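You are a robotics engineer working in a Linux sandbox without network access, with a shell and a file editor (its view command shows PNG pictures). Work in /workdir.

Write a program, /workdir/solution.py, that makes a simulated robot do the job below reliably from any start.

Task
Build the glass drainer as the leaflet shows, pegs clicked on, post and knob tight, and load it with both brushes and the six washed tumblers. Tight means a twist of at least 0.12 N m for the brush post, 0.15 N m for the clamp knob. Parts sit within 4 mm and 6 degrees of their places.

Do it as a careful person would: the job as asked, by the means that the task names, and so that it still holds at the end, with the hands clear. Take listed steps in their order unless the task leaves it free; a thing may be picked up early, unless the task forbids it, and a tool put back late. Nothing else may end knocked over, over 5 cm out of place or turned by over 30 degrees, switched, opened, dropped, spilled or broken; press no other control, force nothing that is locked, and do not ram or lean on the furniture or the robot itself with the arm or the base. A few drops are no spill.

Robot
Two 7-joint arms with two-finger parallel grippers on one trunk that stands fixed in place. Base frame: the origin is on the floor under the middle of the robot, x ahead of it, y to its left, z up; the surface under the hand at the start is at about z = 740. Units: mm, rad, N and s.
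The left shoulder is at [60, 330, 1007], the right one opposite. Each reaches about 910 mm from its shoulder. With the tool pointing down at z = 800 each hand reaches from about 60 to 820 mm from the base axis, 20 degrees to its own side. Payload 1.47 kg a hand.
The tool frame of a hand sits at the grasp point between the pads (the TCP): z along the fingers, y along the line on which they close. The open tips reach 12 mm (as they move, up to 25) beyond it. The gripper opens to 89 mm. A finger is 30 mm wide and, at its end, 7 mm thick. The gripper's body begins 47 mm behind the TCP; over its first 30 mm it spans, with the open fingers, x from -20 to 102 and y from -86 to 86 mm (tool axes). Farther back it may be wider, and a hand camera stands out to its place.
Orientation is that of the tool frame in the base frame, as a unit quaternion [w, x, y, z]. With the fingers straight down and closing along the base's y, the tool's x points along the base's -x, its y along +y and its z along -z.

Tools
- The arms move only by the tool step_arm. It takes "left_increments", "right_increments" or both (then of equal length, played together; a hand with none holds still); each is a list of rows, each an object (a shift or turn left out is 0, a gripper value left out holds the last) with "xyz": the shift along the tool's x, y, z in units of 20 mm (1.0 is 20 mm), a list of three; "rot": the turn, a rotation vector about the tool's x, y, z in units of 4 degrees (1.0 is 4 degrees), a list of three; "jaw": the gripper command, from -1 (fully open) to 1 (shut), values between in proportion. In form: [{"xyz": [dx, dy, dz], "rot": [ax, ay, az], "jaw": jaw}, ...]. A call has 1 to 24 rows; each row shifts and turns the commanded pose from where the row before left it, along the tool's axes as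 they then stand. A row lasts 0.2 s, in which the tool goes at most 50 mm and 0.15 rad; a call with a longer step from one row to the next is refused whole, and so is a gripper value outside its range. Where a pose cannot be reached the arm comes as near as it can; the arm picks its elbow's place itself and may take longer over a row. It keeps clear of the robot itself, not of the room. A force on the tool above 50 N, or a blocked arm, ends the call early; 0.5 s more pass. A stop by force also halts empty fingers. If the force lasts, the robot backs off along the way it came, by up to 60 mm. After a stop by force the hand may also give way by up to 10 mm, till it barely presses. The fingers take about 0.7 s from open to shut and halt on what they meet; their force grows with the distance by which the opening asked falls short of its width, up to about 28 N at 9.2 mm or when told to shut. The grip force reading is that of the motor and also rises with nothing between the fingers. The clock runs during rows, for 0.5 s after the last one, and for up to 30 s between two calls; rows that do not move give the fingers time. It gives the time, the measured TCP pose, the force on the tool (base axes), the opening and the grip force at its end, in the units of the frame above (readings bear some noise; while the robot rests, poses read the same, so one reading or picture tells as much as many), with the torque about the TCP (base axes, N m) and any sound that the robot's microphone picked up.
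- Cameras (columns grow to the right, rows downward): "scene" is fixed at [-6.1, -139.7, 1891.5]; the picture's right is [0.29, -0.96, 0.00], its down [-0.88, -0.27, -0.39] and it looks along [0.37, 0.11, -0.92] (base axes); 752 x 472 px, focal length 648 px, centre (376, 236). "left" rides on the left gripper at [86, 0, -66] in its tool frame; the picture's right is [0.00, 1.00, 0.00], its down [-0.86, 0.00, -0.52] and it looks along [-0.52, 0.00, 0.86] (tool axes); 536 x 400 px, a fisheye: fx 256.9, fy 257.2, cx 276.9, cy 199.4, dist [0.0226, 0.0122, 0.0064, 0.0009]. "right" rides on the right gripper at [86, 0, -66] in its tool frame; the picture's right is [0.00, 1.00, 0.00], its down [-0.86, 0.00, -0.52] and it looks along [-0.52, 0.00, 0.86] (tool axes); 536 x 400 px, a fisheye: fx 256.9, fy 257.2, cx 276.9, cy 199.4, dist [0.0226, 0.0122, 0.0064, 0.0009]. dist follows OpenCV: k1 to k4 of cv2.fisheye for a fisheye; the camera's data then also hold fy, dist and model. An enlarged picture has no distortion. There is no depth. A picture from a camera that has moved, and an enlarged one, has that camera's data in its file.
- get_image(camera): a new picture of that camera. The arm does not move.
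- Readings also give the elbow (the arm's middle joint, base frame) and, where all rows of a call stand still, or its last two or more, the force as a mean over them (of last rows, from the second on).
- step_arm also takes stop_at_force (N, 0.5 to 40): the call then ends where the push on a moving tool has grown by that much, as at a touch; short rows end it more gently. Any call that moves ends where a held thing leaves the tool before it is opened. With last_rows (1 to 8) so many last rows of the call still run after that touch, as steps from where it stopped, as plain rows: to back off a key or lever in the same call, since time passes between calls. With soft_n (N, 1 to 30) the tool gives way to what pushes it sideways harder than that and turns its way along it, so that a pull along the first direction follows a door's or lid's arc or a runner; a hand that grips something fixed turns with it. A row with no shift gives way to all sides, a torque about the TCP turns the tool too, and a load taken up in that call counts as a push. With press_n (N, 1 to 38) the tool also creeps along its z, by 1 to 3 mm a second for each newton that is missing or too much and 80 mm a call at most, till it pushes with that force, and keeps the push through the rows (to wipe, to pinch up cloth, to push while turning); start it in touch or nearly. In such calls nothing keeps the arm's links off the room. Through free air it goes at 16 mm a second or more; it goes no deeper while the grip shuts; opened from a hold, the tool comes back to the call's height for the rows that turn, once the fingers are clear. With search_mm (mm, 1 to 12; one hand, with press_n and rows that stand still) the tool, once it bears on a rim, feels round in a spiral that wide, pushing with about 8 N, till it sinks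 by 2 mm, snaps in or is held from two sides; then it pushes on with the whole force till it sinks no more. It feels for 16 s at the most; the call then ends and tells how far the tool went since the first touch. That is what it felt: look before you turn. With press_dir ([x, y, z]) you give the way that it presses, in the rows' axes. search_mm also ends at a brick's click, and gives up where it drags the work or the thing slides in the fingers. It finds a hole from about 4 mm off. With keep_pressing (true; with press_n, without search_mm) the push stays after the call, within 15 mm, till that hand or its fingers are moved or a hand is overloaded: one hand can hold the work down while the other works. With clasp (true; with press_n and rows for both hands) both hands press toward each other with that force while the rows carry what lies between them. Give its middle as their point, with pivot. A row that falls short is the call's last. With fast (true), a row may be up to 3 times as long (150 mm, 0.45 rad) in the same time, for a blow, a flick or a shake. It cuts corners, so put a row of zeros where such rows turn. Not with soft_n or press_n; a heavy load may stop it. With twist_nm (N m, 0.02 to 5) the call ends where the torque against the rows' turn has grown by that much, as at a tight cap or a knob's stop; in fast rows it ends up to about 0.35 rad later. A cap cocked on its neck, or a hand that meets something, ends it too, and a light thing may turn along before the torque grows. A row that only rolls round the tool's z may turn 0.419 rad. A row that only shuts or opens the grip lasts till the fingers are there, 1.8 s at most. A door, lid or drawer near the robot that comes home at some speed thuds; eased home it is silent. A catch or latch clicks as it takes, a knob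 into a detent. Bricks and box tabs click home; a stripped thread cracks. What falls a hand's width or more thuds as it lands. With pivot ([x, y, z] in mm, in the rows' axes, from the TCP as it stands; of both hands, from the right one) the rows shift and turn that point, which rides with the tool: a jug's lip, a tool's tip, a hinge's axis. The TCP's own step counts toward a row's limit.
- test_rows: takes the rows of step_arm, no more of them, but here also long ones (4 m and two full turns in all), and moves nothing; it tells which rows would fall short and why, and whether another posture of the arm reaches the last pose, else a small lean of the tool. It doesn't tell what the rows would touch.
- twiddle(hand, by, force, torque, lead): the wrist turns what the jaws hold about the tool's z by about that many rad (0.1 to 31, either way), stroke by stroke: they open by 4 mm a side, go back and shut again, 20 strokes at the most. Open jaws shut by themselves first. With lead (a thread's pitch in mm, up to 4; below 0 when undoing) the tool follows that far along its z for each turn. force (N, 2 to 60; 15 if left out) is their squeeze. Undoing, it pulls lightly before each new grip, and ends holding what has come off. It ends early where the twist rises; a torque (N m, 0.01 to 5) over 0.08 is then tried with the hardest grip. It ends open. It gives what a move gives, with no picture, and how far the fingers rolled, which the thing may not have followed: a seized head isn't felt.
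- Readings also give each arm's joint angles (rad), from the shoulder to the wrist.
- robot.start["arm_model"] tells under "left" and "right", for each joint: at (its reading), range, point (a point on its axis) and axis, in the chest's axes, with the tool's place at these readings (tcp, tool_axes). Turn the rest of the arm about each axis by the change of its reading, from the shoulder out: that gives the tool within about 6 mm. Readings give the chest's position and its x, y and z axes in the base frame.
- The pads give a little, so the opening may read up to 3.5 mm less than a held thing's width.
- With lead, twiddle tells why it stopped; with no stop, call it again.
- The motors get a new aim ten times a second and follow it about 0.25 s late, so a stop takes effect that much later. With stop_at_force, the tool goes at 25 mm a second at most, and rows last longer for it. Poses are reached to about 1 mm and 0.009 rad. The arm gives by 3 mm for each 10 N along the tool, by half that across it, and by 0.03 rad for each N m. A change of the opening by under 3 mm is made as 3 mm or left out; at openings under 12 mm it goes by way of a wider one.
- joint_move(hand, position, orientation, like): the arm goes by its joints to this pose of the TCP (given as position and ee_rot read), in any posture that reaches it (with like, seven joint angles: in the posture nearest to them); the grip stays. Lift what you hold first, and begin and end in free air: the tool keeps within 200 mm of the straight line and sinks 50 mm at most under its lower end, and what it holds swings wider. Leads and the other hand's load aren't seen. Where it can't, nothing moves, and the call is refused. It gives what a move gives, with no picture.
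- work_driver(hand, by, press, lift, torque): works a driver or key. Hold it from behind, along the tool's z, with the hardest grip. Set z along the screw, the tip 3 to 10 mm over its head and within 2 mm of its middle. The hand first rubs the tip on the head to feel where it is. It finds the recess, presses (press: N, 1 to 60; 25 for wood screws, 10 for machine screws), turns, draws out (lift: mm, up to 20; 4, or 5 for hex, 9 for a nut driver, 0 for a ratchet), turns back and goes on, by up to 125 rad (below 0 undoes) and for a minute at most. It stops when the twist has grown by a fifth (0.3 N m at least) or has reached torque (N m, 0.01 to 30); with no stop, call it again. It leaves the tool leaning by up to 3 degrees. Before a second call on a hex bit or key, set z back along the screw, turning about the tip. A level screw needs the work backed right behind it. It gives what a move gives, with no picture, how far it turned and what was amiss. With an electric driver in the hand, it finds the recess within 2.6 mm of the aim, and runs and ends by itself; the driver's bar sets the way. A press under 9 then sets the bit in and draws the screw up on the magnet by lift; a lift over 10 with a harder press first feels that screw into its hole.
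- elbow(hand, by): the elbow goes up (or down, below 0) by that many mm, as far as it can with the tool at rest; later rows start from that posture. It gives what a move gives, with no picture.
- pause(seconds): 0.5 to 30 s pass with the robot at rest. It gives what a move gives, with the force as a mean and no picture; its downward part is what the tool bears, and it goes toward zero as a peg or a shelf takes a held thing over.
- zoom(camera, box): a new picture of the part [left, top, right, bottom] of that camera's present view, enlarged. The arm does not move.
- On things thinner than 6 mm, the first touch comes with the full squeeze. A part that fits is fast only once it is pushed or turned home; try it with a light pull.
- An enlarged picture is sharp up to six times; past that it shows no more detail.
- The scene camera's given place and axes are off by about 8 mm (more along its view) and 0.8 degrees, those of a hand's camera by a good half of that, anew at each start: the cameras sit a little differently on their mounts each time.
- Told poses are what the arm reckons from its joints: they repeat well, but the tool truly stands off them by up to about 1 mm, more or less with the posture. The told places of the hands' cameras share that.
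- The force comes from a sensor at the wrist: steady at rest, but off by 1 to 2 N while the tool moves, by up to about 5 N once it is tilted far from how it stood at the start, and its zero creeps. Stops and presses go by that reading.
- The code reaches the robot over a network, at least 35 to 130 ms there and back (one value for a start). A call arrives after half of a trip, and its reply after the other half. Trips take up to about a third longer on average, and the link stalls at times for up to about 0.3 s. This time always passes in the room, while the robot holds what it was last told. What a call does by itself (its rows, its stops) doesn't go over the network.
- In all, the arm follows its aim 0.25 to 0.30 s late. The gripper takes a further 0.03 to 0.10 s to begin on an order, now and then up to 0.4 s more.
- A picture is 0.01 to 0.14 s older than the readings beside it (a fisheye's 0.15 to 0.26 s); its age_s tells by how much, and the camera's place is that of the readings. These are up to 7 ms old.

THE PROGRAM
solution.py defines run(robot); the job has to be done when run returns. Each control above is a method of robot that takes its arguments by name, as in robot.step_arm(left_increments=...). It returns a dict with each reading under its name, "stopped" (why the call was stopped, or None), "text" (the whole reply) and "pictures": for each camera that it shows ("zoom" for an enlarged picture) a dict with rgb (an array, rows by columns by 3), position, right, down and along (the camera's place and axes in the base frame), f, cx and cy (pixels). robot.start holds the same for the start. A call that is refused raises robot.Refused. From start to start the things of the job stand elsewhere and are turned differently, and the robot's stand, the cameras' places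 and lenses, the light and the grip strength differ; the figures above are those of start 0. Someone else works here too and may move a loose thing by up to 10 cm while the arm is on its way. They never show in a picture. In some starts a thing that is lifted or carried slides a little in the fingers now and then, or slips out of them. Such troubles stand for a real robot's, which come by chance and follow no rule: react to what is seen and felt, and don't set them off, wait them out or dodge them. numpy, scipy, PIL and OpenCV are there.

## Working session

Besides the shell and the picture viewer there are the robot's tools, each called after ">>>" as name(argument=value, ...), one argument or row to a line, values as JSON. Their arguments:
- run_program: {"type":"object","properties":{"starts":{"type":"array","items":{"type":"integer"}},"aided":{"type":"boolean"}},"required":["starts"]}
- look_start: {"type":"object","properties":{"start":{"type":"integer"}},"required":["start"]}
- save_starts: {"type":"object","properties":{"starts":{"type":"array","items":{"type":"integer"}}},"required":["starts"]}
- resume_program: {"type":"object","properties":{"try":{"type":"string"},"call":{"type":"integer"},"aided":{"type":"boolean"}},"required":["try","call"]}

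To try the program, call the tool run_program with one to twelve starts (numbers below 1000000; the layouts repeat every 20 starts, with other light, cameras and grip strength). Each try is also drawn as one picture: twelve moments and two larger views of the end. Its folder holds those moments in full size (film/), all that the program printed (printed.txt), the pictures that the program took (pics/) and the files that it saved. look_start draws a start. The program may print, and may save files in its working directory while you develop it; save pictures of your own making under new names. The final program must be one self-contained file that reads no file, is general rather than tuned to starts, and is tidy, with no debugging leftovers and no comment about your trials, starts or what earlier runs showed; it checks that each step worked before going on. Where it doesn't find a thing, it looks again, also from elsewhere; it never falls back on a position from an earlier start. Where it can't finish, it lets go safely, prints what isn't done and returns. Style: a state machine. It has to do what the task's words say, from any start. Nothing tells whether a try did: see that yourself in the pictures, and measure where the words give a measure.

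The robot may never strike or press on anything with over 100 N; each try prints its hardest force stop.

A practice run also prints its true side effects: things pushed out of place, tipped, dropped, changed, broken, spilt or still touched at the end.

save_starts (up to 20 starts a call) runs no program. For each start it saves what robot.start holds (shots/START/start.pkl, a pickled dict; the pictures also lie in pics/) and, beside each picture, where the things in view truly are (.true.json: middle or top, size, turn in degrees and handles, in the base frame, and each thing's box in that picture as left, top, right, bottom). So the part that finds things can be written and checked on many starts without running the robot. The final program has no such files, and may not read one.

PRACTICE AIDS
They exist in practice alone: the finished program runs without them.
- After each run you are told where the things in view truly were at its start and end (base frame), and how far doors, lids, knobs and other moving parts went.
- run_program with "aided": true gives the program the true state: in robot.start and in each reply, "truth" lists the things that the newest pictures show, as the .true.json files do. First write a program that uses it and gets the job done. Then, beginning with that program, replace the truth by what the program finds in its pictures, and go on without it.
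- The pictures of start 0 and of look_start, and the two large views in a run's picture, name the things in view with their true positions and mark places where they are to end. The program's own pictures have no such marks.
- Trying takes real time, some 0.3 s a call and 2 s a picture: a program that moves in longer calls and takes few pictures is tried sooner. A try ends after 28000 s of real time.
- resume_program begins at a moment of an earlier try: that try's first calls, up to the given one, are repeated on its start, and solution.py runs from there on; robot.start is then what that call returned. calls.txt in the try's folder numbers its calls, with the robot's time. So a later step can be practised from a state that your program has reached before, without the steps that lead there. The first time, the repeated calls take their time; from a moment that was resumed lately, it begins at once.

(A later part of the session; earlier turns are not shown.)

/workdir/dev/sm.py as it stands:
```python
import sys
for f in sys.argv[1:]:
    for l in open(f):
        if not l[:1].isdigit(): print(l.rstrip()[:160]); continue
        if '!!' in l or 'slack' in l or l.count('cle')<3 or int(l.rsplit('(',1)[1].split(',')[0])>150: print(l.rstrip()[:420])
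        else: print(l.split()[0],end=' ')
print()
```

```bash
cd /workdir; cat src/h_hand.py
```

```text
# --------------------------------------------------------------------------- hands

IN_GRIP = (6, 6, 0.5, 0.7, 0.7, 6)
THREAD_LEAD, WRENCH_STEP, WRENCH_STEPS, HARD_HOME = 1.25, 2 * DEG, 40, 0.3


@lru_cache(maxsize=None)
def hand_points(opening):
    """Points over the hand and the margin that each is given; the finger ends are known best."""
    boxes = hand_boxes(opening)
    parts = [box_points(box, 10 if box[2, 1] > 0 else 15) for box in boxes]
    return np.vstack(parts), np.concatenate([np.full(len(part), 0.0 if box[2, 1] > 0 else 4.0)
                                             for part, box in zip(parts, boxes)])


class Hand(Arm):
    """An arm with its camera and its load: a Thing whose pose is in the tool frame."""

    def __init__(self, link, name):
        super().__init__(link, name)
        data = link.robot.start["pictures"][name]
        self.eye = Eye(data, self.pose)
        self.lens = Picture(data, self.eye, self.pose.p, self.opening)
        self.load, self.load_width = None, 0.0
        self.home = Pose([490, 670 * self.side, 1040], downward(40 * DEG * self.side))

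    def snap(self, box=None):
        self.link.settle()
        if box is None:
            data = self.link.call("get_image", camera=self.name)["pictures"][self.name]
        else:
            data = self.link.call("zoom", camera=self.name, box=[int(edge) for edge in box])["pictures"]["zoom"]
        picture = Picture(data, self.eye, self.pose.p, self.opening)
        self.aim = picture.tool
        return picture

    def close_up(self, points):
        """An enlarged picture of these points, which are given in the tool frame."""
        pixels = self.lens.project(self.eye.mount.inverse()(points))
        half = min(np.ptp(pixels, axis=0).max() / 2 + 25, 150)
        middle = np.clip((pixels.min(0) + pixels.max(0)) / 2, half, self.lens.size - half)
        return self.snap(np.r_[middle - half, middle + half])

    @property
    def holds(self):
        return self.load is not None and abs(self.opening - self.load_width) < 4

    @property
    def carried(self):
        return Thing(self.load.kind, self.aim @ self.load.pose)

    def look_at_load(self):
        """Measures how the load lies between the fingers now; it may have slid or swung."""
        picture, kind = self.close_up(self.load.skin), self.load.kind
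        pads = picture.tool @ Pose((tip_reach(self.opening) - 10) * Z, np.array([X, Z, -Y]).T)
        for errors in ((0.8, 3), (9,), (18,)):
            fits = [fit_pose(kind, picture.tool @ self.load.pose, [picture], error, IN_GRIP, pads) for error in errors]
            pose, support = max(fits, key=lambda found: found[1])
            if support > 0.55:
                self.load.pose = picture.tool.inverse() @ pose
                return True
        return False

    def spin(self, angle):
        """Runs a part along its thread by that angle, or till it gets stiff or comes off; returns how far."""
        sense, limit, rolled = np.sign(angle), {"torque": 0.06} if angle > 0 else {}, 0.0
        for _ in range(8):
            reply = self.link.call("twiddle", hand=self.name, by=sense * min(abs(angle) - rolled, 31),
                                   lead=sense * THREAD_LEAD, force=20, **limit)
            rolled += abs(reply["fingers rolled"])
            if reply["stopped"] or self.holds or rolled > abs(angle) - 0.5:
                break
        self.aim = self.pose
        return rolled

    def wrench(self):
        """Grips and turns on in small steps till the part is hard home; returns the second highest twist."""
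        if self.chain.roll_sense * self.joints[6] > WRENCH_STEPS * WRENCH_STEP:
            self.move(self.aim @ Pose(R=turn(-WRENCH_STEPS * WRENCH_STEP * Z)))
        self.link.settle()
        zero, twists = self.reading("moment")[2], [0.0, 0.0]
        self.grip(0)
        for _ in range(WRENCH_STEPS):
            self.play([self.aim @ Pose(R=turn(WRENCH_STEP * Z))], still=2)
            twists = sorted([*twists, self.reading("moment")[2] - zero])
            if twists[-2] > HARD_HOME:
                break
        return twists[-2]


# --------------------------------------------------------------------------- planning

NEVER = np.inf
HOVER, TRAVEL_GAP, LEAST_GAP, ROOMY, ELBOW_ROOM = 25.0, 18.0, 5.0, 22.0, 90.0
MOST_LEAN = 63 * DEG
EASY, MOST_TWIST = 100, 1.3
LOW_FIRST, HIGH_FIRST = (40, 65, 90, 115, 140, 165, 195, 230, 285), (150, 195, 230, 285, 115, 80, 40)


def lean_of(pose):
    return np.arccos(np.clip(-pose.axis[2], -1, 1))


def awkwardness(hand, points):
    """How far the points lie outside the ring round the shoulder where the arm works freely, or across the body."""
    ring = np.abs(np.linalg.norm((points - hand.shoulder)[..., :2], axis=-1) - 465) - 115
    return np.maximum(ring, 0) + 0.7 * np.maximum(-hand.side * points[..., 1], 0)


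def raises(kind, grip):
    """Whether a part can be stood on the table from this grip; with a pitch below 0 the camera goes down."""
    return -35 * DEG - kind.lean < grip.pitch < MOST_LEAN + kind.lean


def cheapest(options):
    return min(options, key=lambda option: option[0], default=(NEVER, None))


class Take:
    """A way for one hand to take one thing."""

    def __init__(self, hand, thing, grip, pose):
        self.hand, self.thing, self.grip = hand, thing, grip
        self.held = pose.inverse() @ thing.pose
        self.opening = grip.opening

    @property
    def pose(self):
        return self.thing.pose @ self.held.inverse()


class Goal:
    """Where the tool lets go of its load: in a slot or, with none, on the table."""

    def __init__(self, pose, held, slot=None):
        self.part, self.slot = pose @ held, slot
        self.approach = HOVER + (slot.depth if slot else 0)

    def pose(self, held):
        return self.part @ held.inverse()


def rise_over(thing, pose):
    """How far a hand at this pose has to rise to have its finger tips over the thing."""
    return thing.skin[:, 2].max() + HOVER - pose(25 * Z)[2] + 15 * np.sin(lean_of(pose))


class Planner:
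    """Chooses hands, grips, places and paths that are in reach and keep clear of everything."""

    def __init__(self, scene, hands):
        self.scene, self.hands, self.spoilt, self.crowded = scene, hands, [], []
        self.things, self.bounds, self.robot = [], None, {}

    def refresh(self):
        self.things = self.scene.things
        self.bounds = np.array([thing.bounds for thing in self.things]).reshape(-1, 2, 3)
        for hand, other in zip(self.hands, self.hands[::-1]):
            centres, radii = other.chain.spheres(other.posture(other.home)[0])
            bases = [level(arm.shoulder, z) for arm in (hand, other) for z in (780, 860, 940)]
            self.robot[hand] = (np.vstack([centres, other.home(-70 * Z), bases]),
                                np.r_[radii + 20, 130, np.full(3, 75), np.full(3, 100)])

    def gaps(self, hand, points, margins):
        """The room between some spheres and the table, the robot and each thing."""
        lows, highs = (np.ascontiguousarray(points.T) + sign * (margins + ROOMY) for sign in (-1, 1))
        low, high = lows.min(1), highs.max(1)
        centres, radii = self.robot[hand]
        near = np.linalg.norm(np.clip(centres, low, high) - centres, axis=1) < radii
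        gaps = np.full(2 + len(self.things), ROOMY)
        gaps[-1] = low[2] + ROOMY - self.scene.table
        gaps[-2] = (cdist(centres[near], points) - radii[near, None] - margins).min(initial=ROOMY)
        for i in np.flatnonzero(np.all((self.bounds[:, 0] < high) & (self.bounds[:, 1] > low), axis=1)):
            near = np.all((self.bounds[i, 0, :, None] < highs) & (self.bounds[i, 1, :, None] > lows), axis=0)
            if near.any():
                gaps[i] = (self.things[i].distance(points[near]) - margins[near]).min()
        return gaps

    def arm_gaps(self, hand, joints):
        centres, radii = hand.chain.spheres(joints)
        return self.gaps(hand, centres[4:], radii[4:])

    def rate(self, hand, pose, opening, rise):
        """The cost of having the hand at this pose and of going straight up from it."""
        if norm(pose(-200 * Z) - hand.shoulder) > 790:
            return NEVER
        points, margins = hand_points(round(opening))
        gaps = self.gaps(hand, pose(points), margins)
        if gaps.min() < 1.2:
            return NEVER
        joints, slack = hand.posture(pose)
        if slack > 0.1:
            slack = min(slack, hand.chain.follow(joints, [pose.shifted(rise * Z)])[1])
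        if slack < 0.1:
            return NEVER
        halfway = self.gaps(hand, pose(points) + rise / 2 * Z, margins)
        gaps = np.min([gaps, halfway, self.arm_gaps(hand, joints)], axis=0)
        if gaps.min() < 1.2:
            return NEVER
        spoilt = sum(who is hand and norm(bad.p - pose.p) < 80 and norm(turn_vector(bad.R.T @ pose.R)) < 0.5
                     for who, bad in self.spoilt)
        crowding = (np.maximum(ROOMY - gaps, 0) ** 2).sum() / 12
        strain = 80 * max(0.55 - slack, 0) + 4 * abs(joints[4]) + 60 * max(0.3 - joints[5], 0) + 2 * abs(joints[6])
        return crowding + strain + 0.4 * lean_of(pose) / DEG + 0.1 * awkwardness(hand, pose.p) + 60 * spoilt

    def grasp(self, thing, grip, spin):
        """The tool's pose for a grip, drawn back so that the finger tips stay off the ground."""
        pose = thing.pose @ spin @ grip.pose
        if lean_of(pose) > MOST_LEAN or abs(pose.R[2, 1]) > 0.3:
            return None
        lowest = min(pose(hand_points(round(width))[0][hand_points(round(width))[1] == 0])[:, 2].min()
                     for width in (grip.width, grip.opening))
        back = max(0, self.scene.ground(thing.middle) + 2 - lowest) / -pose.axis[2]
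        return pose.shifted(-back * pose.axis) if back < grip.bite - 1 else None

    def take(self, hand, thing, grip):
        """The cost and the best way of taking the thing with that hand and grip."""
        poses = [self.grasp(thing, grip, spin) for spin in thing.kind.spins]
        cost, pose = cheapest((self.rate(hand, pose, grip.opening, rise_over(thing, pose)), pose)
                              for pose in poses if pose)
        return cost + grip.risk, pose and Take(hand, thing, grip, pose)

    def allows(self, take):
        self.refresh()
        return self.rate(take.hand, take.pose, take.opening, rise_over(take.thing, take.pose)) < NEVER

    def takes(self, thing, grips):
        takes = [self.take(hand, thing, grip) for hand in self.hands for grip in grips]
        return sorted([option for option in takes if option[0] < NEVER], key=lambda option: option[0])

    def into_slot(self, hand, held, width, slot):
        """The cost and goal of fitting a part that is held like this."""
        poses = [self.scene.seat(slot) @ spin @ held.inverse() for spin in slot.kind.spins]
        cost, pose = cheapest((self.rate(hand, pose, width + LET_GO, slot.depth + HOVER), pose)
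                              for pose in poses if lean_of(pose) < slot.kind.tilt + 2.5 * DEG)
        return cost, pose and Goal(pose, held, slot)

    def finish_costs(self, slot):
        """What it costs each hand to fit a part that it finds standing."""
        plain = [grip for grip in slot.kind.grips if 0 <= grip.pitch <= min(slot.kind.tilt, 31 * DEG)]
        return {hand: min(self.into_slot(hand, grip.pose.inverse(), grip.width, slot)[0] for grip in plain)
                for hand in self.hands}

    def free_spots(self, thing, room, onward):
        """Places on the table with that much room, best first; onward gives each hand's cost of going on from one."""
        cells = Chart([], self.scene.table, TABLE_LOW, TABLE_HIGH, 35).cells.reshape(-1, 3)
        cells = cells[self.scene.open_ground(cells) & (self.scene.inset(cells) > room + 30)]
        for crowded in self.crowded:
            cells = cells[crowded.distance(cells) > room + ELBOW_ROOM + 20]
        others = [other for other in self.things if other is not thing]
        free = np.min([other.distance(cells + z * Z) for other in others for z in (10, 30)], axis=0)
        costs = np.min([cost + 0.4 * awkwardness(hand, cells) for hand, cost in onward.items()], axis=0)
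        costs += 0.02 * np.linalg.norm(cells - thing.pose.p, axis=1) + 0.4 * np.maximum(room + 55 - free, 0)
        return [(costs[i], cells[i]) for i in np.argsort(costs) if free[i] > room + 20 and costs[i] < NEVER]

    def onto_table(self, hand, thing, held, width, finish, standing):
        """The cost and goal of setting a part down, standing or lying, where it is better to be had."""
        kind, pitch = thing.kind, np.arctan2(held.axis[0], -held.axis[2])
        lying = np.sign(pitch) * np.arccos(np.clip(kind.rests[-1].axis[2] / np.hypot(*held.axis[::2]), -1, 1))
        tip = np.clip(pitch, -kind.lean, kind.lean) if standing else lying
        if abs(pitch - tip) > MOST_LEAN or (abs(held.axis[1]) > 0.2 if standing else kind.rests[-1].axis[2] > 0.9):
            return NEVER, None
        skin = held(kind.shape.skin) @ downward(0, pitch - tip).T
        middle = (skin.min(0) + skin.max(0)) / 2
        offset, room = -level(middle, skin[:, 2].min()), np.hypot(*(skin - middle).T[:2]).max()
        onward = {other: cost + 12 * (other is not hand) for other, cost in finish.items()} if standing else {hand: 0}
        options = []
        for cost, spot in self.free_spots(thing, room, onward)[:90]:
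            if len(options) == 3:
                break
            poses = [Pose(spot + turn(side * Z) @ offset, downward(side, pitch - tip))
                     for side in np.arange(0, 360, 20) * DEG]
            rated = [(self.rate(hand, pose, width + SPREAD, 2 * HOVER), pose) for pose in poses]
            if not standing:
                rated = [(here + self.raising_cost(hand, self.scene.settled(kind, pose @ held)), pose)
                         for here, pose in rated if here < NEVER]
            here, pose = cheapest(rated)
            if here < NEVER:
                options.append((cost + here, Goal(pose, held)))
        return cheapest(options)

    def raising_cost(self, hand, thing):
        return min(self.take(hand, thing, grip)[0] for grip in thing.kind.grips if raises(thing.kind, grip))

    def direct(self, thing, slot):
        """The cheapest take that leads straight into the slot; pitched grips are tried while they may be cheaper."""
        best = NEVER, None, None
        for grip in thing.kind.grips:
            if abs(grip.pitch) <= thing.kind.tilt and best[0] > 15 + abs(grip.pitch) / DEG:
                for cost, take in self.takes(thing, [grip]):
                    more, goal = self.into_slot(take.hand, take.held, grip.width, slot)
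                    best = cheapest([best, (cost + more, take, goal)])
        return best

    def staged(self, thing, finish, standing):
        """The cheapest take that leads to a better place on the table."""
        options = []
        grips = [grip for grip in thing.kind.grips if raises(thing.kind, grip) or not standing]
        for cost, take in self.takes(thing, grips):
            if len(options) < 2:
                more, goal = self.onto_table(take.hand, thing, take.held, take.grip.width, finish, standing)
                options += [(cost + more, take, goal)] if goal else []
        return cheapest(options)

    def fetch(self, things, slot):
        """The cost, take and goal that bring one of the things into the slot, or else nearer to it."""
        best = NEVER, None
        for thing in things:
            best = cheapest([best, self.direct(thing, slot)])
            if best[0] < EASY:
                return best
        finish = self.finish_costs(slot)
        for standing in (True, False):
            for thing in things if standing or best[0] == NEVER else ():
                cost, *option = self.staged(thing, finish, standing)
                best = cheapest([best, (cost + 30, *option)])
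                if best[0] < 2 * EASY:
                    return best
        return best

    def aside(self, thing):
        """The cost, take and goal that get a thing out of the way."""
        anywhere = dict.fromkeys(self.hands, 0)
        standing = self.staged(thing, anywhere, True)
        return standing if standing[0] < NEVER else self.staged(thing, anywhere, False)

    def ways(self, slot):
        """What may be done next for the slot, in this order: clear the tray, fetch a part, make room round one."""
        loose, in_the_way, self.crowded = self.scene.loose, self.scene.obstacles(slot), []
        for thing in loose:
            if thing in in_the_way or self.scene.ground(thing.middle) > self.scene.table:
                fits = thing.kind is slot.kind and in_the_way in ([], [thing])
                yield self.fetch([thing], slot) if fits else self.aside(thing)
        if in_the_way:
            return
        parts = [thing for thing in loose if thing.kind is slot.kind]
        parts.sort(key=lambda thing: min(awkwardness(hand, thing.pose.p) + 0.1 * norm(thing.pose.p - hand.shoulder)
                                         for hand in self.hands) - 1000 * thing.upright)
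        yield self.fetch(parts, slot)
        pairs = [(part.distance(other.skin).min(), part, other)
                 for part in parts for other in loose if other not in parts]
        for gap, part, neighbour in sorted(pairs, key=lambda pair: pair[0]):
            if gap < ELBOW_ROOM:
                self.crowded = [part]
                yield self.aside(neighbour)

    def plan(self, slot):
        self.refresh()
        for cost, *take_and_goal in self.ways(slot):
            if cost < NEVER:
                return take_and_goal
        raise Setback(f"no {slot.kind.name} is to be had")

    def regrip(self, slot):
        """The take of a part that is screwed on."""
        self.refresh()
        for _, take in self.takes(Thing(slot.kind, self.scene.seat(slot)), slot.kind.grips[:1]):
            return take
        raise Setback(f"the {slot.kind.name} is out of reach")

    def new_goal(self, hand, slot, fit):
        """Where to go with the load as it is held now; fit tells whether it may go into the slot."""
        self.refresh()
        held, width = hand.load.pose, hand.load_width
        fit = fit and hand.load.kind is slot.kind and not self.scene.obstacles(slot)
        goal = self.into_slot(hand, held, width, slot)[1] if fit else None
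        for standing in (True, False):
            goal = goal or self.onto_table(hand, hand.carried, held, width, self.finish_costs(slot), standing)[1]
        if not goal:
            raise Setback(f"there is no place for the {hand.load.kind.name}")
        return goal

    def viewpoint(self, hand, target, distance, side, pitch=0.0):
        """A pose that looks at the target, swung toward the shoulder as far as the reach needs."""
        self.refresh()
        R = downward(side, pitch)
        away = -R @ (hand.eye.told.R @ [0, -0.14, 0.99] * distance + hand.eye.told.p)
        for angle in range(0, 50, 10):
            swung = turn(angle * DEG * unit(cross(Z, hand.shoulder - target)))
            pose = Pose(target + swung @ away, swung @ R)
            if self.rate(hand, pose, FULL_OPENING, 0) < 45:
                return pose
        return None

    def path(self, hand, goal, opening, gap=TRAVEL_GAP):
        """A way to the goal (up, across, down) that keeps hand, load and arm clear and, if it can, the arm untwisted.

        A load goes low, so that it does not fall far if it slips; an empty hand goes over all loose parts.
        Where no way leaves the gap (mm) to everything, a narrower one has to do.
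        """
        self.refresh()
        points, margins = hand_points(round(opening))
        if hand.load:
            points, margins = np.vstack([points, hand.load.skin]), np.r_[margins, np.zeros(len(hand.load.skin))]
        beacons = ((hand.aim.p + goal.p) / 2, goal), (hand.aim.p, hand.aim), (goal.p, goal)
        hub = level(hand.shoulder, min(hand.aim.p[2], goal.p[2]))
        detours = [[Pose(hub + radius * unit(flat(beacon - hub)), downward(bearing(like.R[:, 1]) + np.pi / 2))]
                   for beacon, like in beacons for radius in (560, 430)]
        ways = []
        for detour in [[]] + detours:
            tours = (self.tour(hand, [self.lifted(hand, pose, points, rise) for pose in (hand.aim, *detour, goal)],
                               goal, points, margins, gap) for rise in (LOW_FIRST if hand.load else HIGH_FIRST))
            ways += islice(filter(None, tours), 1)
            if ways and ways[-1][0] < MOST_TWIST:
                break
        if not ways and gap < LEAST_GAP:
            raise Setback(f"there is no way for the {hand.name} hand")
        return cheapest(ways)[1] if ways else self.path(hand, goal, opening, gap / 2)

    def lifted(self, hand, pose, points, rise):
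        """The pose with these points that high over the table, or as high as the arm reaches."""
        lifts = np.arange(self.scene.table + rise - pose(points)[:, 2].min(), 0, -20)
        highs, slack = (pose.shifted(lift * Z) for lift in lifts), np.clip(hand.posture(pose)[1] - 0.04, 0.06, 0.15)
        return next((high for high in highs if hand.posture(high)[1] > slack), pose)

    def tour(self, hand, stops, goal, points, margins, gap):
        """The arm's twist at the end and the poses through the stops; only the climb and the descent may be tight."""
        poses, joints, across = [], hand.joints, []
        for leg, (start, end) in enumerate(zip([hand.aim] + stops, stops + [goal])):
            if norm(end.p - start.p) > 0.1 or norm(end.R - start.R) > 1e-3:
                route, track, slack = hand.route(start, joints, end, step=36 if hand.load else ROW_MM)
                if slack < min(0.05, hand.chain.slack(hand.joints) - 0.02):
                    return None
                across += zip([start] + route, route, track) if 0 < leg < len(stops) else []
                poses, joints = poses + route + [end], track[-1]
        for before, after, posture in across:
            gaps = [self.gaps(hand, cloud, margins) for cloud in (before(points), (before(points) + after(points)) / 2)]
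            *things, robot, table = np.min(gaps + [self.arm_gaps(hand, posture) + 6], axis=0)
            if min([table] + things) < gap or robot < 0:
                return None
        return hand.twist(joints, goal), poses or [goal]
```

```bash
cd /workdir; cat src/j_job.py
```

```text
# --------------------------------------------------------------------------- the job

SURVEY_VIEWS = ((350, 290, 1080, 0, 3), (480, 220, 1080, 0, 35), (700, 380, 1070, 20, 32), (430, 500, 1060, 80, 20))
TRAY_VIEWS = ((80, 0), (-80, 10))
WIDE_BOX = (120, 20, 434, 334)
TORQUES, TORQUE_MARGIN = {POST: 0.12, KNOB: 0.15}, 0.05
LEAST_ROLL, MOST_ROLL = 10, 70
TABLE_HEIGHT, SIDE_GIVE = 740.0, 0.2
MOST_SETBACKS, MOST_TAKES = 9, 70


class Job:
    """A state machine: each state is a method that returns the next state, or raises Setback."""

    def __init__(self, robot):
        self.link = Link(robot)
        self.hands = [Hand(self.link, name) for name in ("left", "right")]
        self.scene = Scene(TABLE_HEIGHT)
        self.planner = Planner(self.scene, self.hands)
        self.hand, self.slot, self.take, self.goal = self.hands[0], None, None, None
        self.setbacks = self.takes = self.surveys = self.gaugings = self.inspections = 0
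        self.puzzled = self.askew = False

    def run(self):
        state = self.survey
        while state:
            try:
                state = state()
            except Exception as setback:
                print(f"setback in {state.__name__}: {setback}")
                self.setbacks += 1
                if state == self.finish:
                    break
                state = self.recover if self.setbacks < 2 * MOST_SETBACKS else self.finish
        self.report()

    def report(self):
        missing = [f"{count} x {kind.name}" for kind, count in self.scene.wanted.items()]
        missing += [f"{slot.kind.name} (not seen in its place)" for slot in self.scene.slots if slot.doubted]
        missing += [f"{slot.kind.name} (not tight)" for slot in self.scene.slack]
        missing += ["plate (askew)"] if self.askew else []
        print("not done: " + ", ".join(missing) if missing else "done")

    # ---- moves that several states use

    def travel(self, hand, goal, opening=None):
        try:
            hand.go(self.planner.path(hand, goal, max(opening or 0, hand.opening)), opening)
        except Setback:
            if not hand.load or hand.holds:
                self.planner.spoilt.append((hand, goal))
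            raise

    def park(self, hand):
        """Brings the hand home; by the joints if there is no straight way or the arm is twisted."""
        if norm(hand.aim.p - hand.home.p) > 5:
            try:
                self.travel(hand, hand.home)
            except Setback:
                hand.play(line(hand.aim, hand.aim.at_height(hand.home.p[2])))
        if norm(hand.aim.p - hand.home.p) > 5 or hand.twist(hand.joints, hand.aim) > 0.4:
            hand.unwind(hand.home)

    def views(self, hand, target, distance):
        """Pictures of the target, from one side after another."""
        side = bearing(hand.aim.R[:, 0])
        for more in (0, 100, -100, 180):
            pose = self.planner.viewpoint(hand, target, distance, side + more * DEG, 10 * DEG)
            if pose:
                self.travel(hand, pose, FULL_OPENING)
                yield hand.snap()

    def look_round(self):
        """Pictures of the whole table by both hands, from somewhat other places each time."""
        pictures, aside = [], 30 * np.sin(2.0 * self.surveys)
        self.surveys += 1
        for hand in self.hands:
            self.park(hand)
        for x, y, z, side, pitch in SURVEY_VIEWS:
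            poses = [Pose([x, hand.side * (y + aside), z], downward(hand.side * side * DEG, pitch * DEG))
                     for hand in self.hands]
            paths = {hand: line(hand.aim, pose) for hand, pose in zip(self.hands, poses)}
            play_together(self.link, paths, dict.fromkeys(self.hands, FULL_OPENING))
            pictures += [hand.snap() for hand in self.hands]
        play_together(self.link, {hand: line(hand.aim, hand.home) for hand in self.hands})
        return pictures

    def calibrate(self, pictures):
        """Finds how the cameras sit and where the tray is; returns the close pictures of it."""
        for hand in self.hands:
            hand.eye.learn_table([picture for picture in pictures if picture.eye is hand.eye][1])
        rough, close, trays = self.scene.spot_tray(pictures), [], []
        for hand in self.hands:
            own = []
            for side, pitch in TRAY_VIEWS:
                pose = self.planner.viewpoint(hand, rough.p, 400, hand.side * side * DEG, pitch * DEG)
                self.travel(hand, pose or hand.aim)
                own.append(hand.snap(WIDE_BOX))
            self.park(hand)
            tray, support = calibrate(own, rough)
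            if support < 0.7:
                raise Setback(f"the {hand.name} camera does not make out the tray and the fingers")
            close, trays = close + own, trays + [tray]
        self.scene.adopt_tray(Pose((trays[0].p + trays[1].p) / 2, trays[0].R), close)
        return close

    def sight_of(self, slot, picture, error=4):
        """Where the picture shows the slot's part, how far that is from its place (mm) and how clearly."""
        seat = self.scene.seat(slot)
        pose, support = fit_pose(slot.kind, seat, [picture], error)
        ends = np.outer([-1, 1], 54 * X * (slot.kind is PLATE))
        return pose, np.linalg.norm(pose(ends) - seat(ends), axis=1).max(), support

    def sees_in_place(self, slot, picture):
        _, offset, support = self.sight_of(slot, picture)
        return support > 0.35 and offset < 3

    def drainer_views(self, target, distance=300):
        return (picture for picture in self.views(self.hand, target, distance) if self.scene.track_tray([picture]))

    def follow_tray(self, picture):
        if not self.scene.track_tray([picture]):
            raise Setback("the tray is not where it was")

    def descend(self, pose, rise):
        """Feels its way down to the pose from that high over it; tells whether it got there untouched."""
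        self.hand.move(pose.shifted((rise - HOVER / 2) * Z))
        return self.hand.feel_down(rise - HOVER / 2, step=5) < 2.5

    def rise(self, height):
        """Goes straight up; the last few millimetres do not matter."""
        hand, goal = self.hand, self.hand.aim.shifted(height * Z)
        if hand.play(line(hand.aim, goal, step=25))["stopped"] or norm(hand.aim.p - goal.p) > HOVER / 2:
            raise Setback(f"the {hand.name} hand does not come up")

    def let_go(self, opening, thing):
        hand = self.hand
        hand.grip(opening)
        hand.load = None
        self.rise(rise_over(thing, hand.aim))

    def leave_in_slot(self):
        self.slot.filled = True
        self.let_go(self.hand.load_width + LET_GO, Thing(self.slot.kind, self.scene.seat(self.slot)))

    def put_away(self):
        """Lowers what is still held until it bears, and opens the fingers."""
        hand = self.hand
        if hand.holds:
            hand.feel_down(hand.carried.skin[:, 2].min() - self.scene.table + 3)
        if hand.load:
            hand.grip(hand.load_width + LET_GO)
            hand.load = None

    # ---- states

    def survey(self):
        pictures = self.look_round()
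        if self.scene.tray:
            self.scene.refind_tray(pictures)
        else:
            pictures += self.calibrate(pictures)
        self.scene.take_stock(pictures)
        return self.scour if self.puzzled or not self.scene.tidy else self.choose

    def scour(self):
        """Something is missing or in the way: looks again from other places, and closely at the drainer."""
        self.scene.take_stock(self.look_round(), list(self.drainer_views(self.scene.tray.pose.p)))
        self.puzzled = False
        return self.choose

    def choose(self):
        """Takes up the leaflet's next step, and plans how to get a part there."""
        self.slot = next(iter(self.scene.slack), self.scene.next_slot)
        self.takes += 1
        if self.takes > MOST_TAKES or self.setbacks >= MOST_SETBACKS:
            return self.finish
        if not self.slot:
            return self.inspect
        if self.slot.filled:
            self.take = self.planner.regrip(self.slot)
        else:
            self.take, self.goal = self.planner.plan(self.slot)
        if self.take.hand is not self.hand or self.hand.twist(self.hand.joints, self.hand.aim) > 0.9:
            self.park(self.hand)
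        self.hand = self.take.hand
        return self.regrip if self.slot.filled else self.approach

    def approach(self):
        """Hovers over the part and looks whether it is still there."""
        hand, take, thing = self.hand, self.take, self.take.thing
        self.travel(hand, take.pose.shifted(rise_over(thing, take.pose) * Z), take.opening)
        pose, support = fit_pose(thing.kind, thing.pose, [hand.snap()], 10)
        if support < 0.45:
            return self.relocate
        shift, thing.pose = norm(pose.p - thing.pose.p), pose
        self.scene.note_rails(thing)
        return self.choose if shift > 3 and not self.planner.allows(take) else self.pick

    def pick(self):
        hand, take, thing = self.hand, self.take, self.take.thing
        rise = rise_over(thing, take.pose)
        if not self.descend(take.pose, rise) or abs(hand.grip(0) - take.grip.width) > take.grip.play:
            print(f"missed the {thing.kind.name}")
            self.planner.spoilt.append((hand, take.pose))
            hand.grip(take.opening)
            self.rise(rise)
            return self.relocate
        self.scene.loose.remove(thing)
        self.scene.phantoms = []
        hand.load, hand.load_width = Thing(thing.kind, hand.pose.inverse() @ thing.pose), hand.opening
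        return self.carry

    def relocate(self):
        """Looks for a part that is not where it was; nearby first, if one picture is enough to tell it."""
        scene, thing = self.scene, self.take.thing
        print(f"looking for the {thing.kind.name} again")
        scene.loose = [other for other in scene.loose if other is not thing]
        plain = thing.kind is not POST and not scene.by_tray(thing)
        for picture in islice(self.views(self.hand, thing.middle, 300), 2 if plain else 0):
            found = scene.search([picture], {thing.kind: 1}, scene.loose + scene.fitted + scene.blocks,
                                 thing.pose.p - 160, thing.pose.p + 160, 3)
            if found and found[0].support > 0.45:
                scene.loose += found
                return self.choose
        scene.phantoms.append(thing)
        self.puzzled, self.setbacks = True, self.setbacks + 1
        return self.survey

    def carry(self):
        """Brings the load over its goal and measures there how it lies in the fingers."""
        hand, goal = self.hand, self.goal
        self.travel(hand, goal.pose(hand.load.pose).shifted(goal.approach * Z))
        before = hand.load.pose
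        hand.look_at_load()
        if not hand.holds:
            raise Setback(f"the {hand.load.kind.name} has slipped out")
        if norm(swing(before.axis, hand.load.pose.axis)) > 5 * DEG or norm(hand.load.pose.p - before.p) > 6:
            print(f"the {hand.load.kind.name} has slid in the fingers")
            self.goal = self.planner.new_goal(hand, self.slot, bool(goal.slot))
            return self.carry
        return self.insert if goal.slot else self.set_down

    def set_down(self):
        hand, kind = self.hand, self.hand.load.kind
        hand.move(self.goal.pose(hand.load.pose).shifted(10 * Z))
        if hand.feel_down(12, force=3, step=3) > 9 or not hand.holds:
            raise Setback(f"the {kind.name} did not reach the table")
        thing = self.scene.settled(kind, hand.pose @ hand.load.pose)
        self.scene.loose.append(thing)
        self.let_go(hand.load_width + SPREAD, thing)
        return self.survey if self.puzzled else self.choose

    def insert(self):
        """Lines the load up with its slot as the camera sees it now and lowers it in; feels about if it bears."""
        hand, slot, scene = self.hand, self.slot, self.scene
        before = scene.seat(slot)
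        self.follow_tray(hand.snap().without([hand.carried]))
        self.goal.part = scene.seat(slot) @ before.inverse() @ self.goal.part
        seated, self.link.snaps = self.goal.pose(hand.load.pose), 0
        ring = [(1.6 + self.setbacks % 2) * heading(angle) for angle in np.array([0, 180, 60, 240, 120, 300]) * DEG]
        for offset, height in [(0 * Z, slot.depth + 14)] + [(spot, slot.depth + 4) for spot in ring]:
            hand.move(seated.shifted(offset + height * Z), step=15)
            self.puzzled = hand.feel_down(height + 4) - 4 > slot.lip
            if self.puzzled:
                raise Setback(f"something is in the way of the {slot.kind.name}")
            hand.press_down(5, 4)
            if not hand.holds:
                break
            if hand.pose.p[2] - seated.p[2] < slot.catch:
                return self.click if slot.kind is PEG else self.screw if slot.kind in TORQUES else self.release
            hand.move(hand.aim.shifted(4 * Z))
        raise Setback(f"the {slot.kind.name} did not go in")

    def click(self):
        """Presses ever harder; the arm bends outward under the push, so it gives way to the force from the side."""
        hand = self.hand
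        for force in (10, 16, 20, 25, 30):
            if not self.link.snaps:
                hand.press_down(force, 6, SIDE_GIVE * flat(hand.reading("ft_force")))
        home = self.link.snaps or hand.look_at_load() and hand.carried.pose.p[2] < self.goal.part.p[2] + 1.5
        if not (home or self.link.snaps):
            raise Setback("the peg did not click")
        self.slot.fast = True
        return self.release

    def screw(self):
        """Runs the part down its thread till it is snug, with the tool on its axis."""
        hand, slot = self.hand, self.slot
        seat = (hand.pose @ hand.load.pose).p
        upright = Pose(seat, downward(bearing(hand.aim.R[:, 0]))).shifted(slot.kind.grips[0].pose.p)
        shift = upright.p - hand.aim.p
        if norm(flat(shift)) > 1.2 or shift[2] > 2 or lean_of(hand.aim) > 1.5 * DEG:
            hand.grip(hand.load_width + 8)
            hand.move(upright, step=10)
        if not LEAST_ROLL < hand.spin(MOST_ROLL) < MOST_ROLL - 1:
            hand.spin(-MOST_ROLL)
            hand.grip(0)
            raise Setback(f"the {slot.kind.name} does not run down its thread")
        self.leave_in_slot()
        return self.choose

    def regrip(self):
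        """Brings the open fingers round the part that is screwed on."""
        hand, take = self.hand, self.take
        rise = rise_over(take.thing, take.pose)
        self.travel(hand, take.pose.shifted(rise * Z), take.opening)
        self.follow_tray(hand.snap())
        take.thing.pose, hand.load_width = self.scene.seat(self.slot), take.grip.width
        if not self.descend(take.pose, rise):
            raise Setback(f"something is in the way to the {self.slot.kind.name}")
        return self.tighten

    def tighten(self):
        """Turns the part on against the measured twist; if it still runs freely, spins it further down."""
        hand, slot = self.hand, self.slot
        twist = hand.wrench()
        if twist < TORQUES[slot.kind] + TORQUE_MARGIN:
            hand.spin(MOST_ROLL)
            self.leave_in_slot()
            raise Setback(f"the {slot.kind.name} is not tight")
        print(f"{slot.kind.name} tightened to {twist:.2f} N m")
        slot.fast = True
        return self.release

    def release(self):
        slot = self.slot
        slot.doubted = not slot.fast
        self.leave_in_slot()
        if slot.doubted:
            return self.check
        self.setbacks = 0
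        return self.gauge_plate if slot.kind is KNOB else self.choose

    def check(self):
        """Looks whether the part sits in its place; one that is seen beside it is taken again."""
        slot, astray = self.slot, []
        for picture in self.drainer_views(self.scene.seat(slot).p):
            if self.sees_in_place(slot, picture):
                slot.doubted, self.setbacks = False, 0
                return self.choose
            pose, offset, support = self.sight_of(slot, picture, 12)
            astray += [pose] if support > 0.6 and offset > 3 else []
            if len(astray) > 1 and norm(astray[-1].p - astray[-2].p) < 3:
                print(f"the {slot.kind.name} sits beside its place")
                slot.filled = slot.doubted = False
                self.setbacks += 1
                self.scene.loose.append(Thing(slot.kind, pose))
                return self.choose
        raise Setback(f"the {slot.kind.name} is not seen in its place")

    def gauge_plate(self):
        """Measures where the plate's holes are. It is askew if the post has turned back; the knob drives that home."""
        plate, = self.scene.slots_for(PLATE)
        sights = (self.sight_of(plate, picture, 10) for picture in self.drainer_views(self.scene.seat(plate).p))
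        pose, offset, _ = next((sight for sight in sights if sight[2] > 0.55), (None, NEVER, 0))
        print(f"the plate's holes are {offset:.1f} mm off their places")
        self.askew, self.gaugings = offset > 4, self.gaugings + 1
        if offset > 3 and self.gaugings < 3:
            self.slot.fast = False
        elif pose:
            self.scene.note_plate(pose)
        return self.choose

    def inspect(self):
        """A last look at what is only loaded; whatever is not seen is looked for on the table."""
        unseen = self.scene.slots_for(BRUSH, GREEN, CLEAR)
        for picture in self.drainer_views(self.scene.tray.pose.p, 380):
            unseen = [slot for slot in unseen if not self.sees_in_place(slot, picture)]
            if not unseen:
                break
        for slot in self.scene.slots_for(BRUSH, GREEN, CLEAR):
            slot.doubted = slot in unseen
        self.inspections += 1
        return self.survey if unseen and self.inspections < 2 else self.finish

    def recover(self):
        """With a load still in hand, tries again or sets it down; else has another look at everything."""
        hand = self.hand
        hand.aim, self.scene.phantoms = hand.pose, []
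        if hand.holds and self.setbacks < MOST_SETBACKS + 3:
            self.rise(HOVER)
            hand.aim = hand.pose
            self.puzzled |= self.setbacks % 3 == 0 or self.setbacks >= MOST_SETBACKS
            self.goal = self.planner.new_goal(hand, self.slot, not self.puzzled)
            return self.carry
        self.put_away()
        self.puzzled |= self.setbacks > 1
        return self.survey if self.setbacks < MOST_SETBACKS else self.finish

    def finish(self):
        self.put_away()
        for hand in self.hands:
            self.park(hand)


def run(robot):
    Job(robot).run()
```

```bash
cd /workdir/dev; cat rnd.py | head -80; cat p1.py
```

```text
import fake
from fake import *
ALL=[]
for n in range(20):
    sc=Scene(740); load_scene(sc,n); ALL.append(sc)
def gap(a,b): return min(a.distance(b.skin).min(),b.distance(a.skin).min())
_load=fake.load_scene
def shuffled(sc,n):
    _load(sc,n%20); rng=np.random.default_rng(n)
    movers=[t for t in sc.loose if t.kind not in (POST,PLATE)]; sc.loose=[t for t in sc.loose if t not in movers]
    if n>=200:
        for _ in range(200):
            T=Thing(TRAY,Pose(sc.tray.pose.p+flat(rng.normal(size=3)*20),turn((rng.normal()*5*DEG+np.pi*(rng.random()<0.35))*Z)@sc.tray.pose.R))
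            if all(gap(T,o)>GAP for o in sc.things if o is not sc.tray): sc.tray=T; break
    for t in sorted(movers,key=lambda t:t.kind not in (GREEN,CLEAR)):
        pool=[o.middle for s in ALL for o in s.loose if o.kind.shape is t.kind.shape]
        for _ in range(3000):
            m=level(pool[rng.integers(len(pool))]+15*rng.normal(size=3),t.middle[2]); T=Thing(t.kind,Pose(m,turn(rng.uniform(0,7)*Z))@t.pose.shifted(-t.middle))
            if sc.open_ground(T.skin).all() and sc.inset(T.skin).min()>EDGE and all(gap(T,o)>(LEAF if o.kind is LEAFLET else GAP) for o in sc.things): break
        else: print('no place',t.kind.name)
        sc.loose.append(T)
GAP,LEAF,EDGE=25,25,12
if __name__=='__main__':
    if len(sys.argv)==1:
        G=[[min(gap(t,o) for o in s.things if o is not t and o.kind is not LEAFLET) for t in s.loose if t.kind not in (POST,PLATE)] for s in ALL]
        print('gaps',np.percentile(np.concatenate(G),[0,2,10,25,50,75]))
        print('leaflet',np.sort([min(gap(t,s.leaflet) for t in s.loose) for s in ALL]))
        print('edge',np.sort([min(s.inset(t.skin).min() for t in s.loose) for s in ALL]))
    else:
        fake.load_scene=shuffled
        for n in sys.argv[1:]: dry(int(n),len(sys.argv)==2)
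from rnd import *
def draw(J,name,extra=()):
    sc=J.scene; im=np.full((760,1150,3),40,np.uint8); P=lambda p:(int(575-p[1]*0.8),int(840-p[0]*0.8))
    cv2.polylines(im,[np.array([P(p) for p in sc.border])],True,(200,150,90),1)
    for t in sc.things:
        col={'peg':(255,255,255),'cup':(255,140,0),'brush':(255,0,0),'green tumbler':(0,255,0),'clear tumbler':(150,200,255),'leaflet':(255,255,0)}.get(t.kind.name,(160,160,160))
        for p in t.skin: cv2.circle(im,P(p),1,col,-1)
    for h in J.hands: cv2.circle(im,P(h.shoulder),8,(255,0,255),2)
    for pose,op in extra:
        for p in pose(hand_points(round(op))[0]): cv2.circle(im,P(p),0,(0,255,255),-1)
    cv2.putText(im,name,(10,30),0,1,(255,255,255),2); return cv2.resize(im,None,fx=0.7,fy=0.7,interpolation=cv2.INTER_AREA)
if __name__=='__main__':
  fake.load_scene=shuffled; fake.STOP=True; ims=[]
  for n in sys.argv[1:]:
    J=dry(int(n)); h=J.hand; P=J.planner; ex=[]
    if h.load or J.take.thing in J.scene.loose and J.take.thing.kind is J.slot.kind:
        goal=(J.goal.pose(h.load.pose).shifted(J.goal.approach*Z) if h.load else J.take.pose.shifted(rise_over(J.take.thing,J.take.pose)*Z)); ex=[(h.aim,h.opening),(goal,J.take.opening)]
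        print('  from',h.aim.p,h.aim.axis,round(bearing(h.aim.R[:,0])/DEG),'joints',h.joints,'\n  to',goal.p,goal.axis,round(bearing(goal.R[:,0])/DEG),h.posture(goal))
        pts=hand_points(round(h.opening))[0]
        print('  lifts from',[round(P.lifted(h,h.aim,pts,r).p[2]) for r in LOW_FIRST],'to',[round(P.lifted(h,goal,pts,r).p[2]) for r in LOW_FIRST])
    print('  left',[(t.pose.p.round(),round(bearing(t.pose.axis)/DEG)) for t in J.scene.loose if t.kind is J.slot.kind])
    ims.append(draw(J,n,ex))
  save('/workdir/tmp/a.png',tile(ims,2))
```

```bash
cd /workdir/dev; rm -f ../tmp/*.png; timeout 500 python p1.py 255 2>&1 | tail -8
```

```text
255 t13 rows860 pegR78^ pegR pegR85^ pegR pegR85^ pegR pegR85^ pegR pegR85^ pegR !!no peg is to be had!! (134, 'pegR85^ take')
  left [(array([ 945., -220.,  761.]), 129)]
```

View /workdir/tmp/a.png

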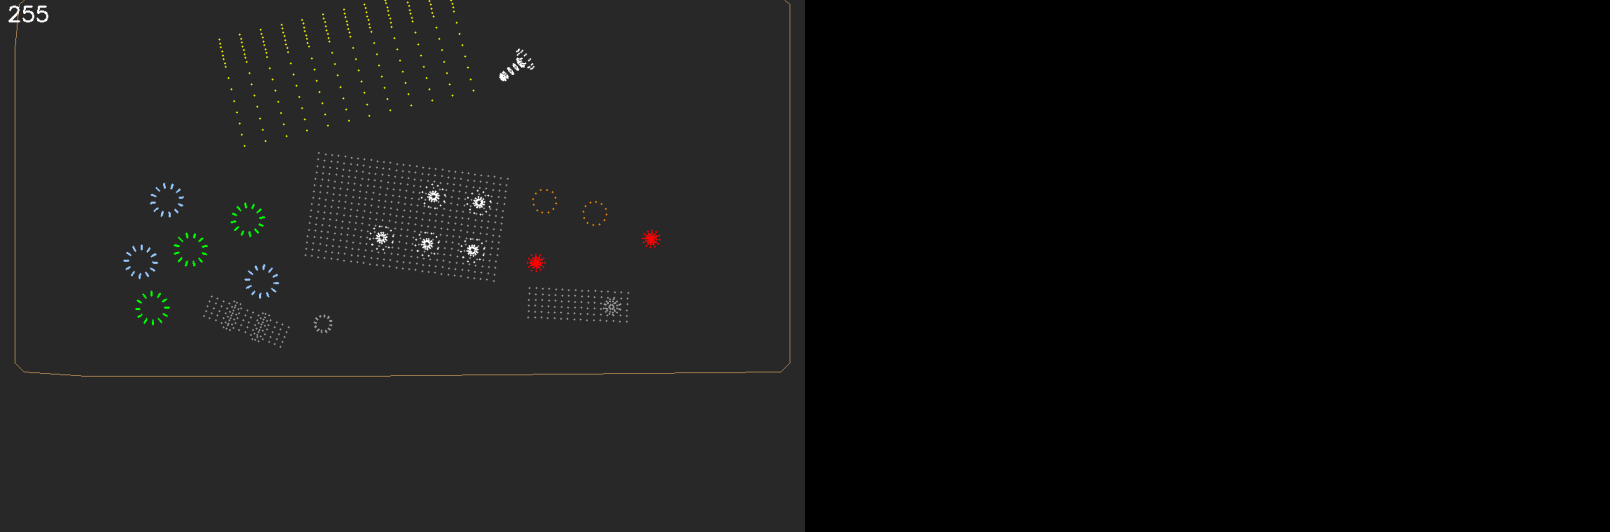

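```bash
cd /workdir; for i in $(seq 1 56); do pgrep -f rnd.py >/dev/null || break; sleep 10; done; wc -l tmp/r[12].txt
```

```text
   32 tmp/r1.txt
   33 tmp/r2.txt
   65 total
```

```bash
cd /workdir; for i in $(seq 1 56); do pgrep -f rnd.py >/dev/null || break; sleep 10; done; wc -l tmp/r[12].txt; python dev/sm.py tmp/r[12].txt | cut -c1-420
```

```text
   49 tmp/r1.txt
   50 tmp/r2.txt
   99 total
200 201 202 203 204 205 206 207 208 209 210 211 212 213 214 215 216 t29 rows1997 pegR85^ pegR pegL85^ pegL pegR78^ pegR pegR85^ pegR pegR85^ pegR pegR-120_ pegR78^ pegR(tw1.8) cupR cupR posR rgr plaR knoR rgr bruR bruR-15 greL greL greL cleL cleL cleL (159, 'pegR85^ take')
217 t35 rows2195 pegR85^ pegR pegR78^ pegR pegL78^(tw2.0) pegL pegR-105_ pegR78^ pegR pegR105_ pegR78^ pegR pegR-95_ pegR78^ pegR cupL cupL posR rgl plaR knoL rgl bruR bruR greL greL greL cleL cleL cleL (998, 'pegR78^ take')
218 219 220 221 222 223 224 225 t33 rows1881 pegR85^ pegR12 pegR78^ pegR pegR85^ pegR pegR78^ pegR pegR105_ pegR78^ pegR pegR-120_ pegR78^ pegR cupR cupR15 posR rgr plaR24 knoR rgr bruR bruR greL greL15 greL30 cleL cleL cleL15 (998, 'pegR78^ take')
226 227 228 229 t34 rows1958 pegR85^ pegL pegR85^ pegR pegR85^ pegR pegR85^ pegR pegR120_ pegR78^ pegR pegR154_ pegR78^ pegR cupR cupR15 posR rgr plaL-24 knoR rgr bruR bruR greL greL greL cleL cleL cleL15 (156, 'pegR154_ take')
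230 231 232 233 234 235 236 237 238 239 240 241 242 243 244 245 246 247 248 250 t31 rows2140 pegR78^ pegR pegR85^ pegR pegR78^ pegR pegR78^ pegR pegR120_ pegR78^ pegR pegR154_ pegR85^ pegR cupL cupR15 posR^ posL rgl plaL knoL rgl bruR30 bruR15 greL greL greL cleR cleL cleL (999, 'pegR85^ put')
251 252 253 254 255 t25 rows878 pegR78^ pegR pegR85^ pegR pegR85^ pegR pegR85^ pegR pegR85^ pegR !!no peg is to be had!! !!no peg is to be had!! !!no peg is to be had!! !!no peg is to be had!! !!no peg is to be had!! !!no peg is to be had!! !!no peg is to be had!! !!no peg is to be had!! !!no peg is to be had!! (134, 'pegR85^ take')
256 257 258 259 t54 rows2124 pegR78^ pegR pegR85^ pegR pegR85^ pegR12 pegR85^ pegR pegR85^ pegR12 pegR105_ pegR85^ pegL cupL cupL posR^ posL rgl plaL knoL rgl bruR^ bruL bruR^ bruL greL greL greL cleL15 cleL cleL (999, 'pegR85^ put')
260 261 262 263 264 265 266 267 t26 rows1118 pegR78^ pegL pegR85^ pegR pegR-120_ pegR78^ pegR pegR120_ pegR78^ pegR pegR165_ pegR78^ pegR !!no peg is to be had!! !!no peg is to be had!! !!no peg is to be had!! !!no peg is to be had!! !!no peg is to be had!! !!no peg is to be had!! !!no peg is to be had!! !!no peg is to be had!! !!no peg is to be had!! (143, 'pegR165_ take')
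268 269 270 271 272 273 274 275 276 277 t27 rows1803 pegR78^ pegR pegR85^ pegR pegR85^ pegR pegL85^ pegL pegR78^ pegR pegR78^ pegR cupR cupR-15 posR rgr plaR knoL rgr bruR bruR greL greL greL cleL cleL cleL15 (998, 'pegR78^ take')
278 279 280 281 282 283 284 285 t37 rows2101 pegR78^ pegR pegL78^ pegR pegR78^ pegR pegR78^ pegR pegR120_ pegR78^ pegR pegR120_ pegR85^ pegR cupL cupR15 posR rgl plaL knoL rgl bruL bruR greL15 greL greL cleL30 cleL15 cleL (999, 'pegR85^ put')
286 287 288 289 290 291 292 293 t38 rows2067 pegR78^ pegR pegR85^ pegR pegR78^ pegR pegR-120_ pegR78^ pegL pegR95_ pegR85^ pegR pegR120_ pegR85^ pegR cupR cupL15 posR rgr plaR12 knoL^ knoR rgr bruR bruR greL greL greL15 cleL cleL cleL15 (998, 'pegR95_ take')
294 295 296 297 t35 rows2085 pegR78^ pegR pegR78^ pegR pegR85^ pegR pegR-120_ pegR78^ pegR pegR120_ pegR78^ pegR pegR120_ pegR85^ pegR cupL cupL posR rgl plaR knoL rgl bruR bruR-15 greL greL greL cleL cleL cleL (999, 'pegR-120_ put')
298 299 
```

```bash
cd /workdir/dev; rm -f ../tmp/*.png; timeout 500 python p1.py 267 2>&1 | tail -8; pgrep -af rnd.py | cut -c1-50; cat all20.sh
```

```text
267 t23 rows1099 pegR78^ pegL pegR85^ pegR pegR-120_ pegR78^ pegR pegR120_ pegR78^ pegR pegR165_ pegR78^ pegR !!no peg is to be had!! (143, 'pegR165_ take')
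  left [(array([ 953., -229.,  761.]), -168)]
export OMP_NUM_THREADS=1; cd /workdir/dev; (python $1 0 1 2 3 4 5 6 7 8 9 > ../tmp/o1.txt 2>&1 & python $1 10 11 12 13 14 15 16 17 18 19 > ../tmp/o2.txt 2>&1; wait); cat ../tmp/o[12].txt
```

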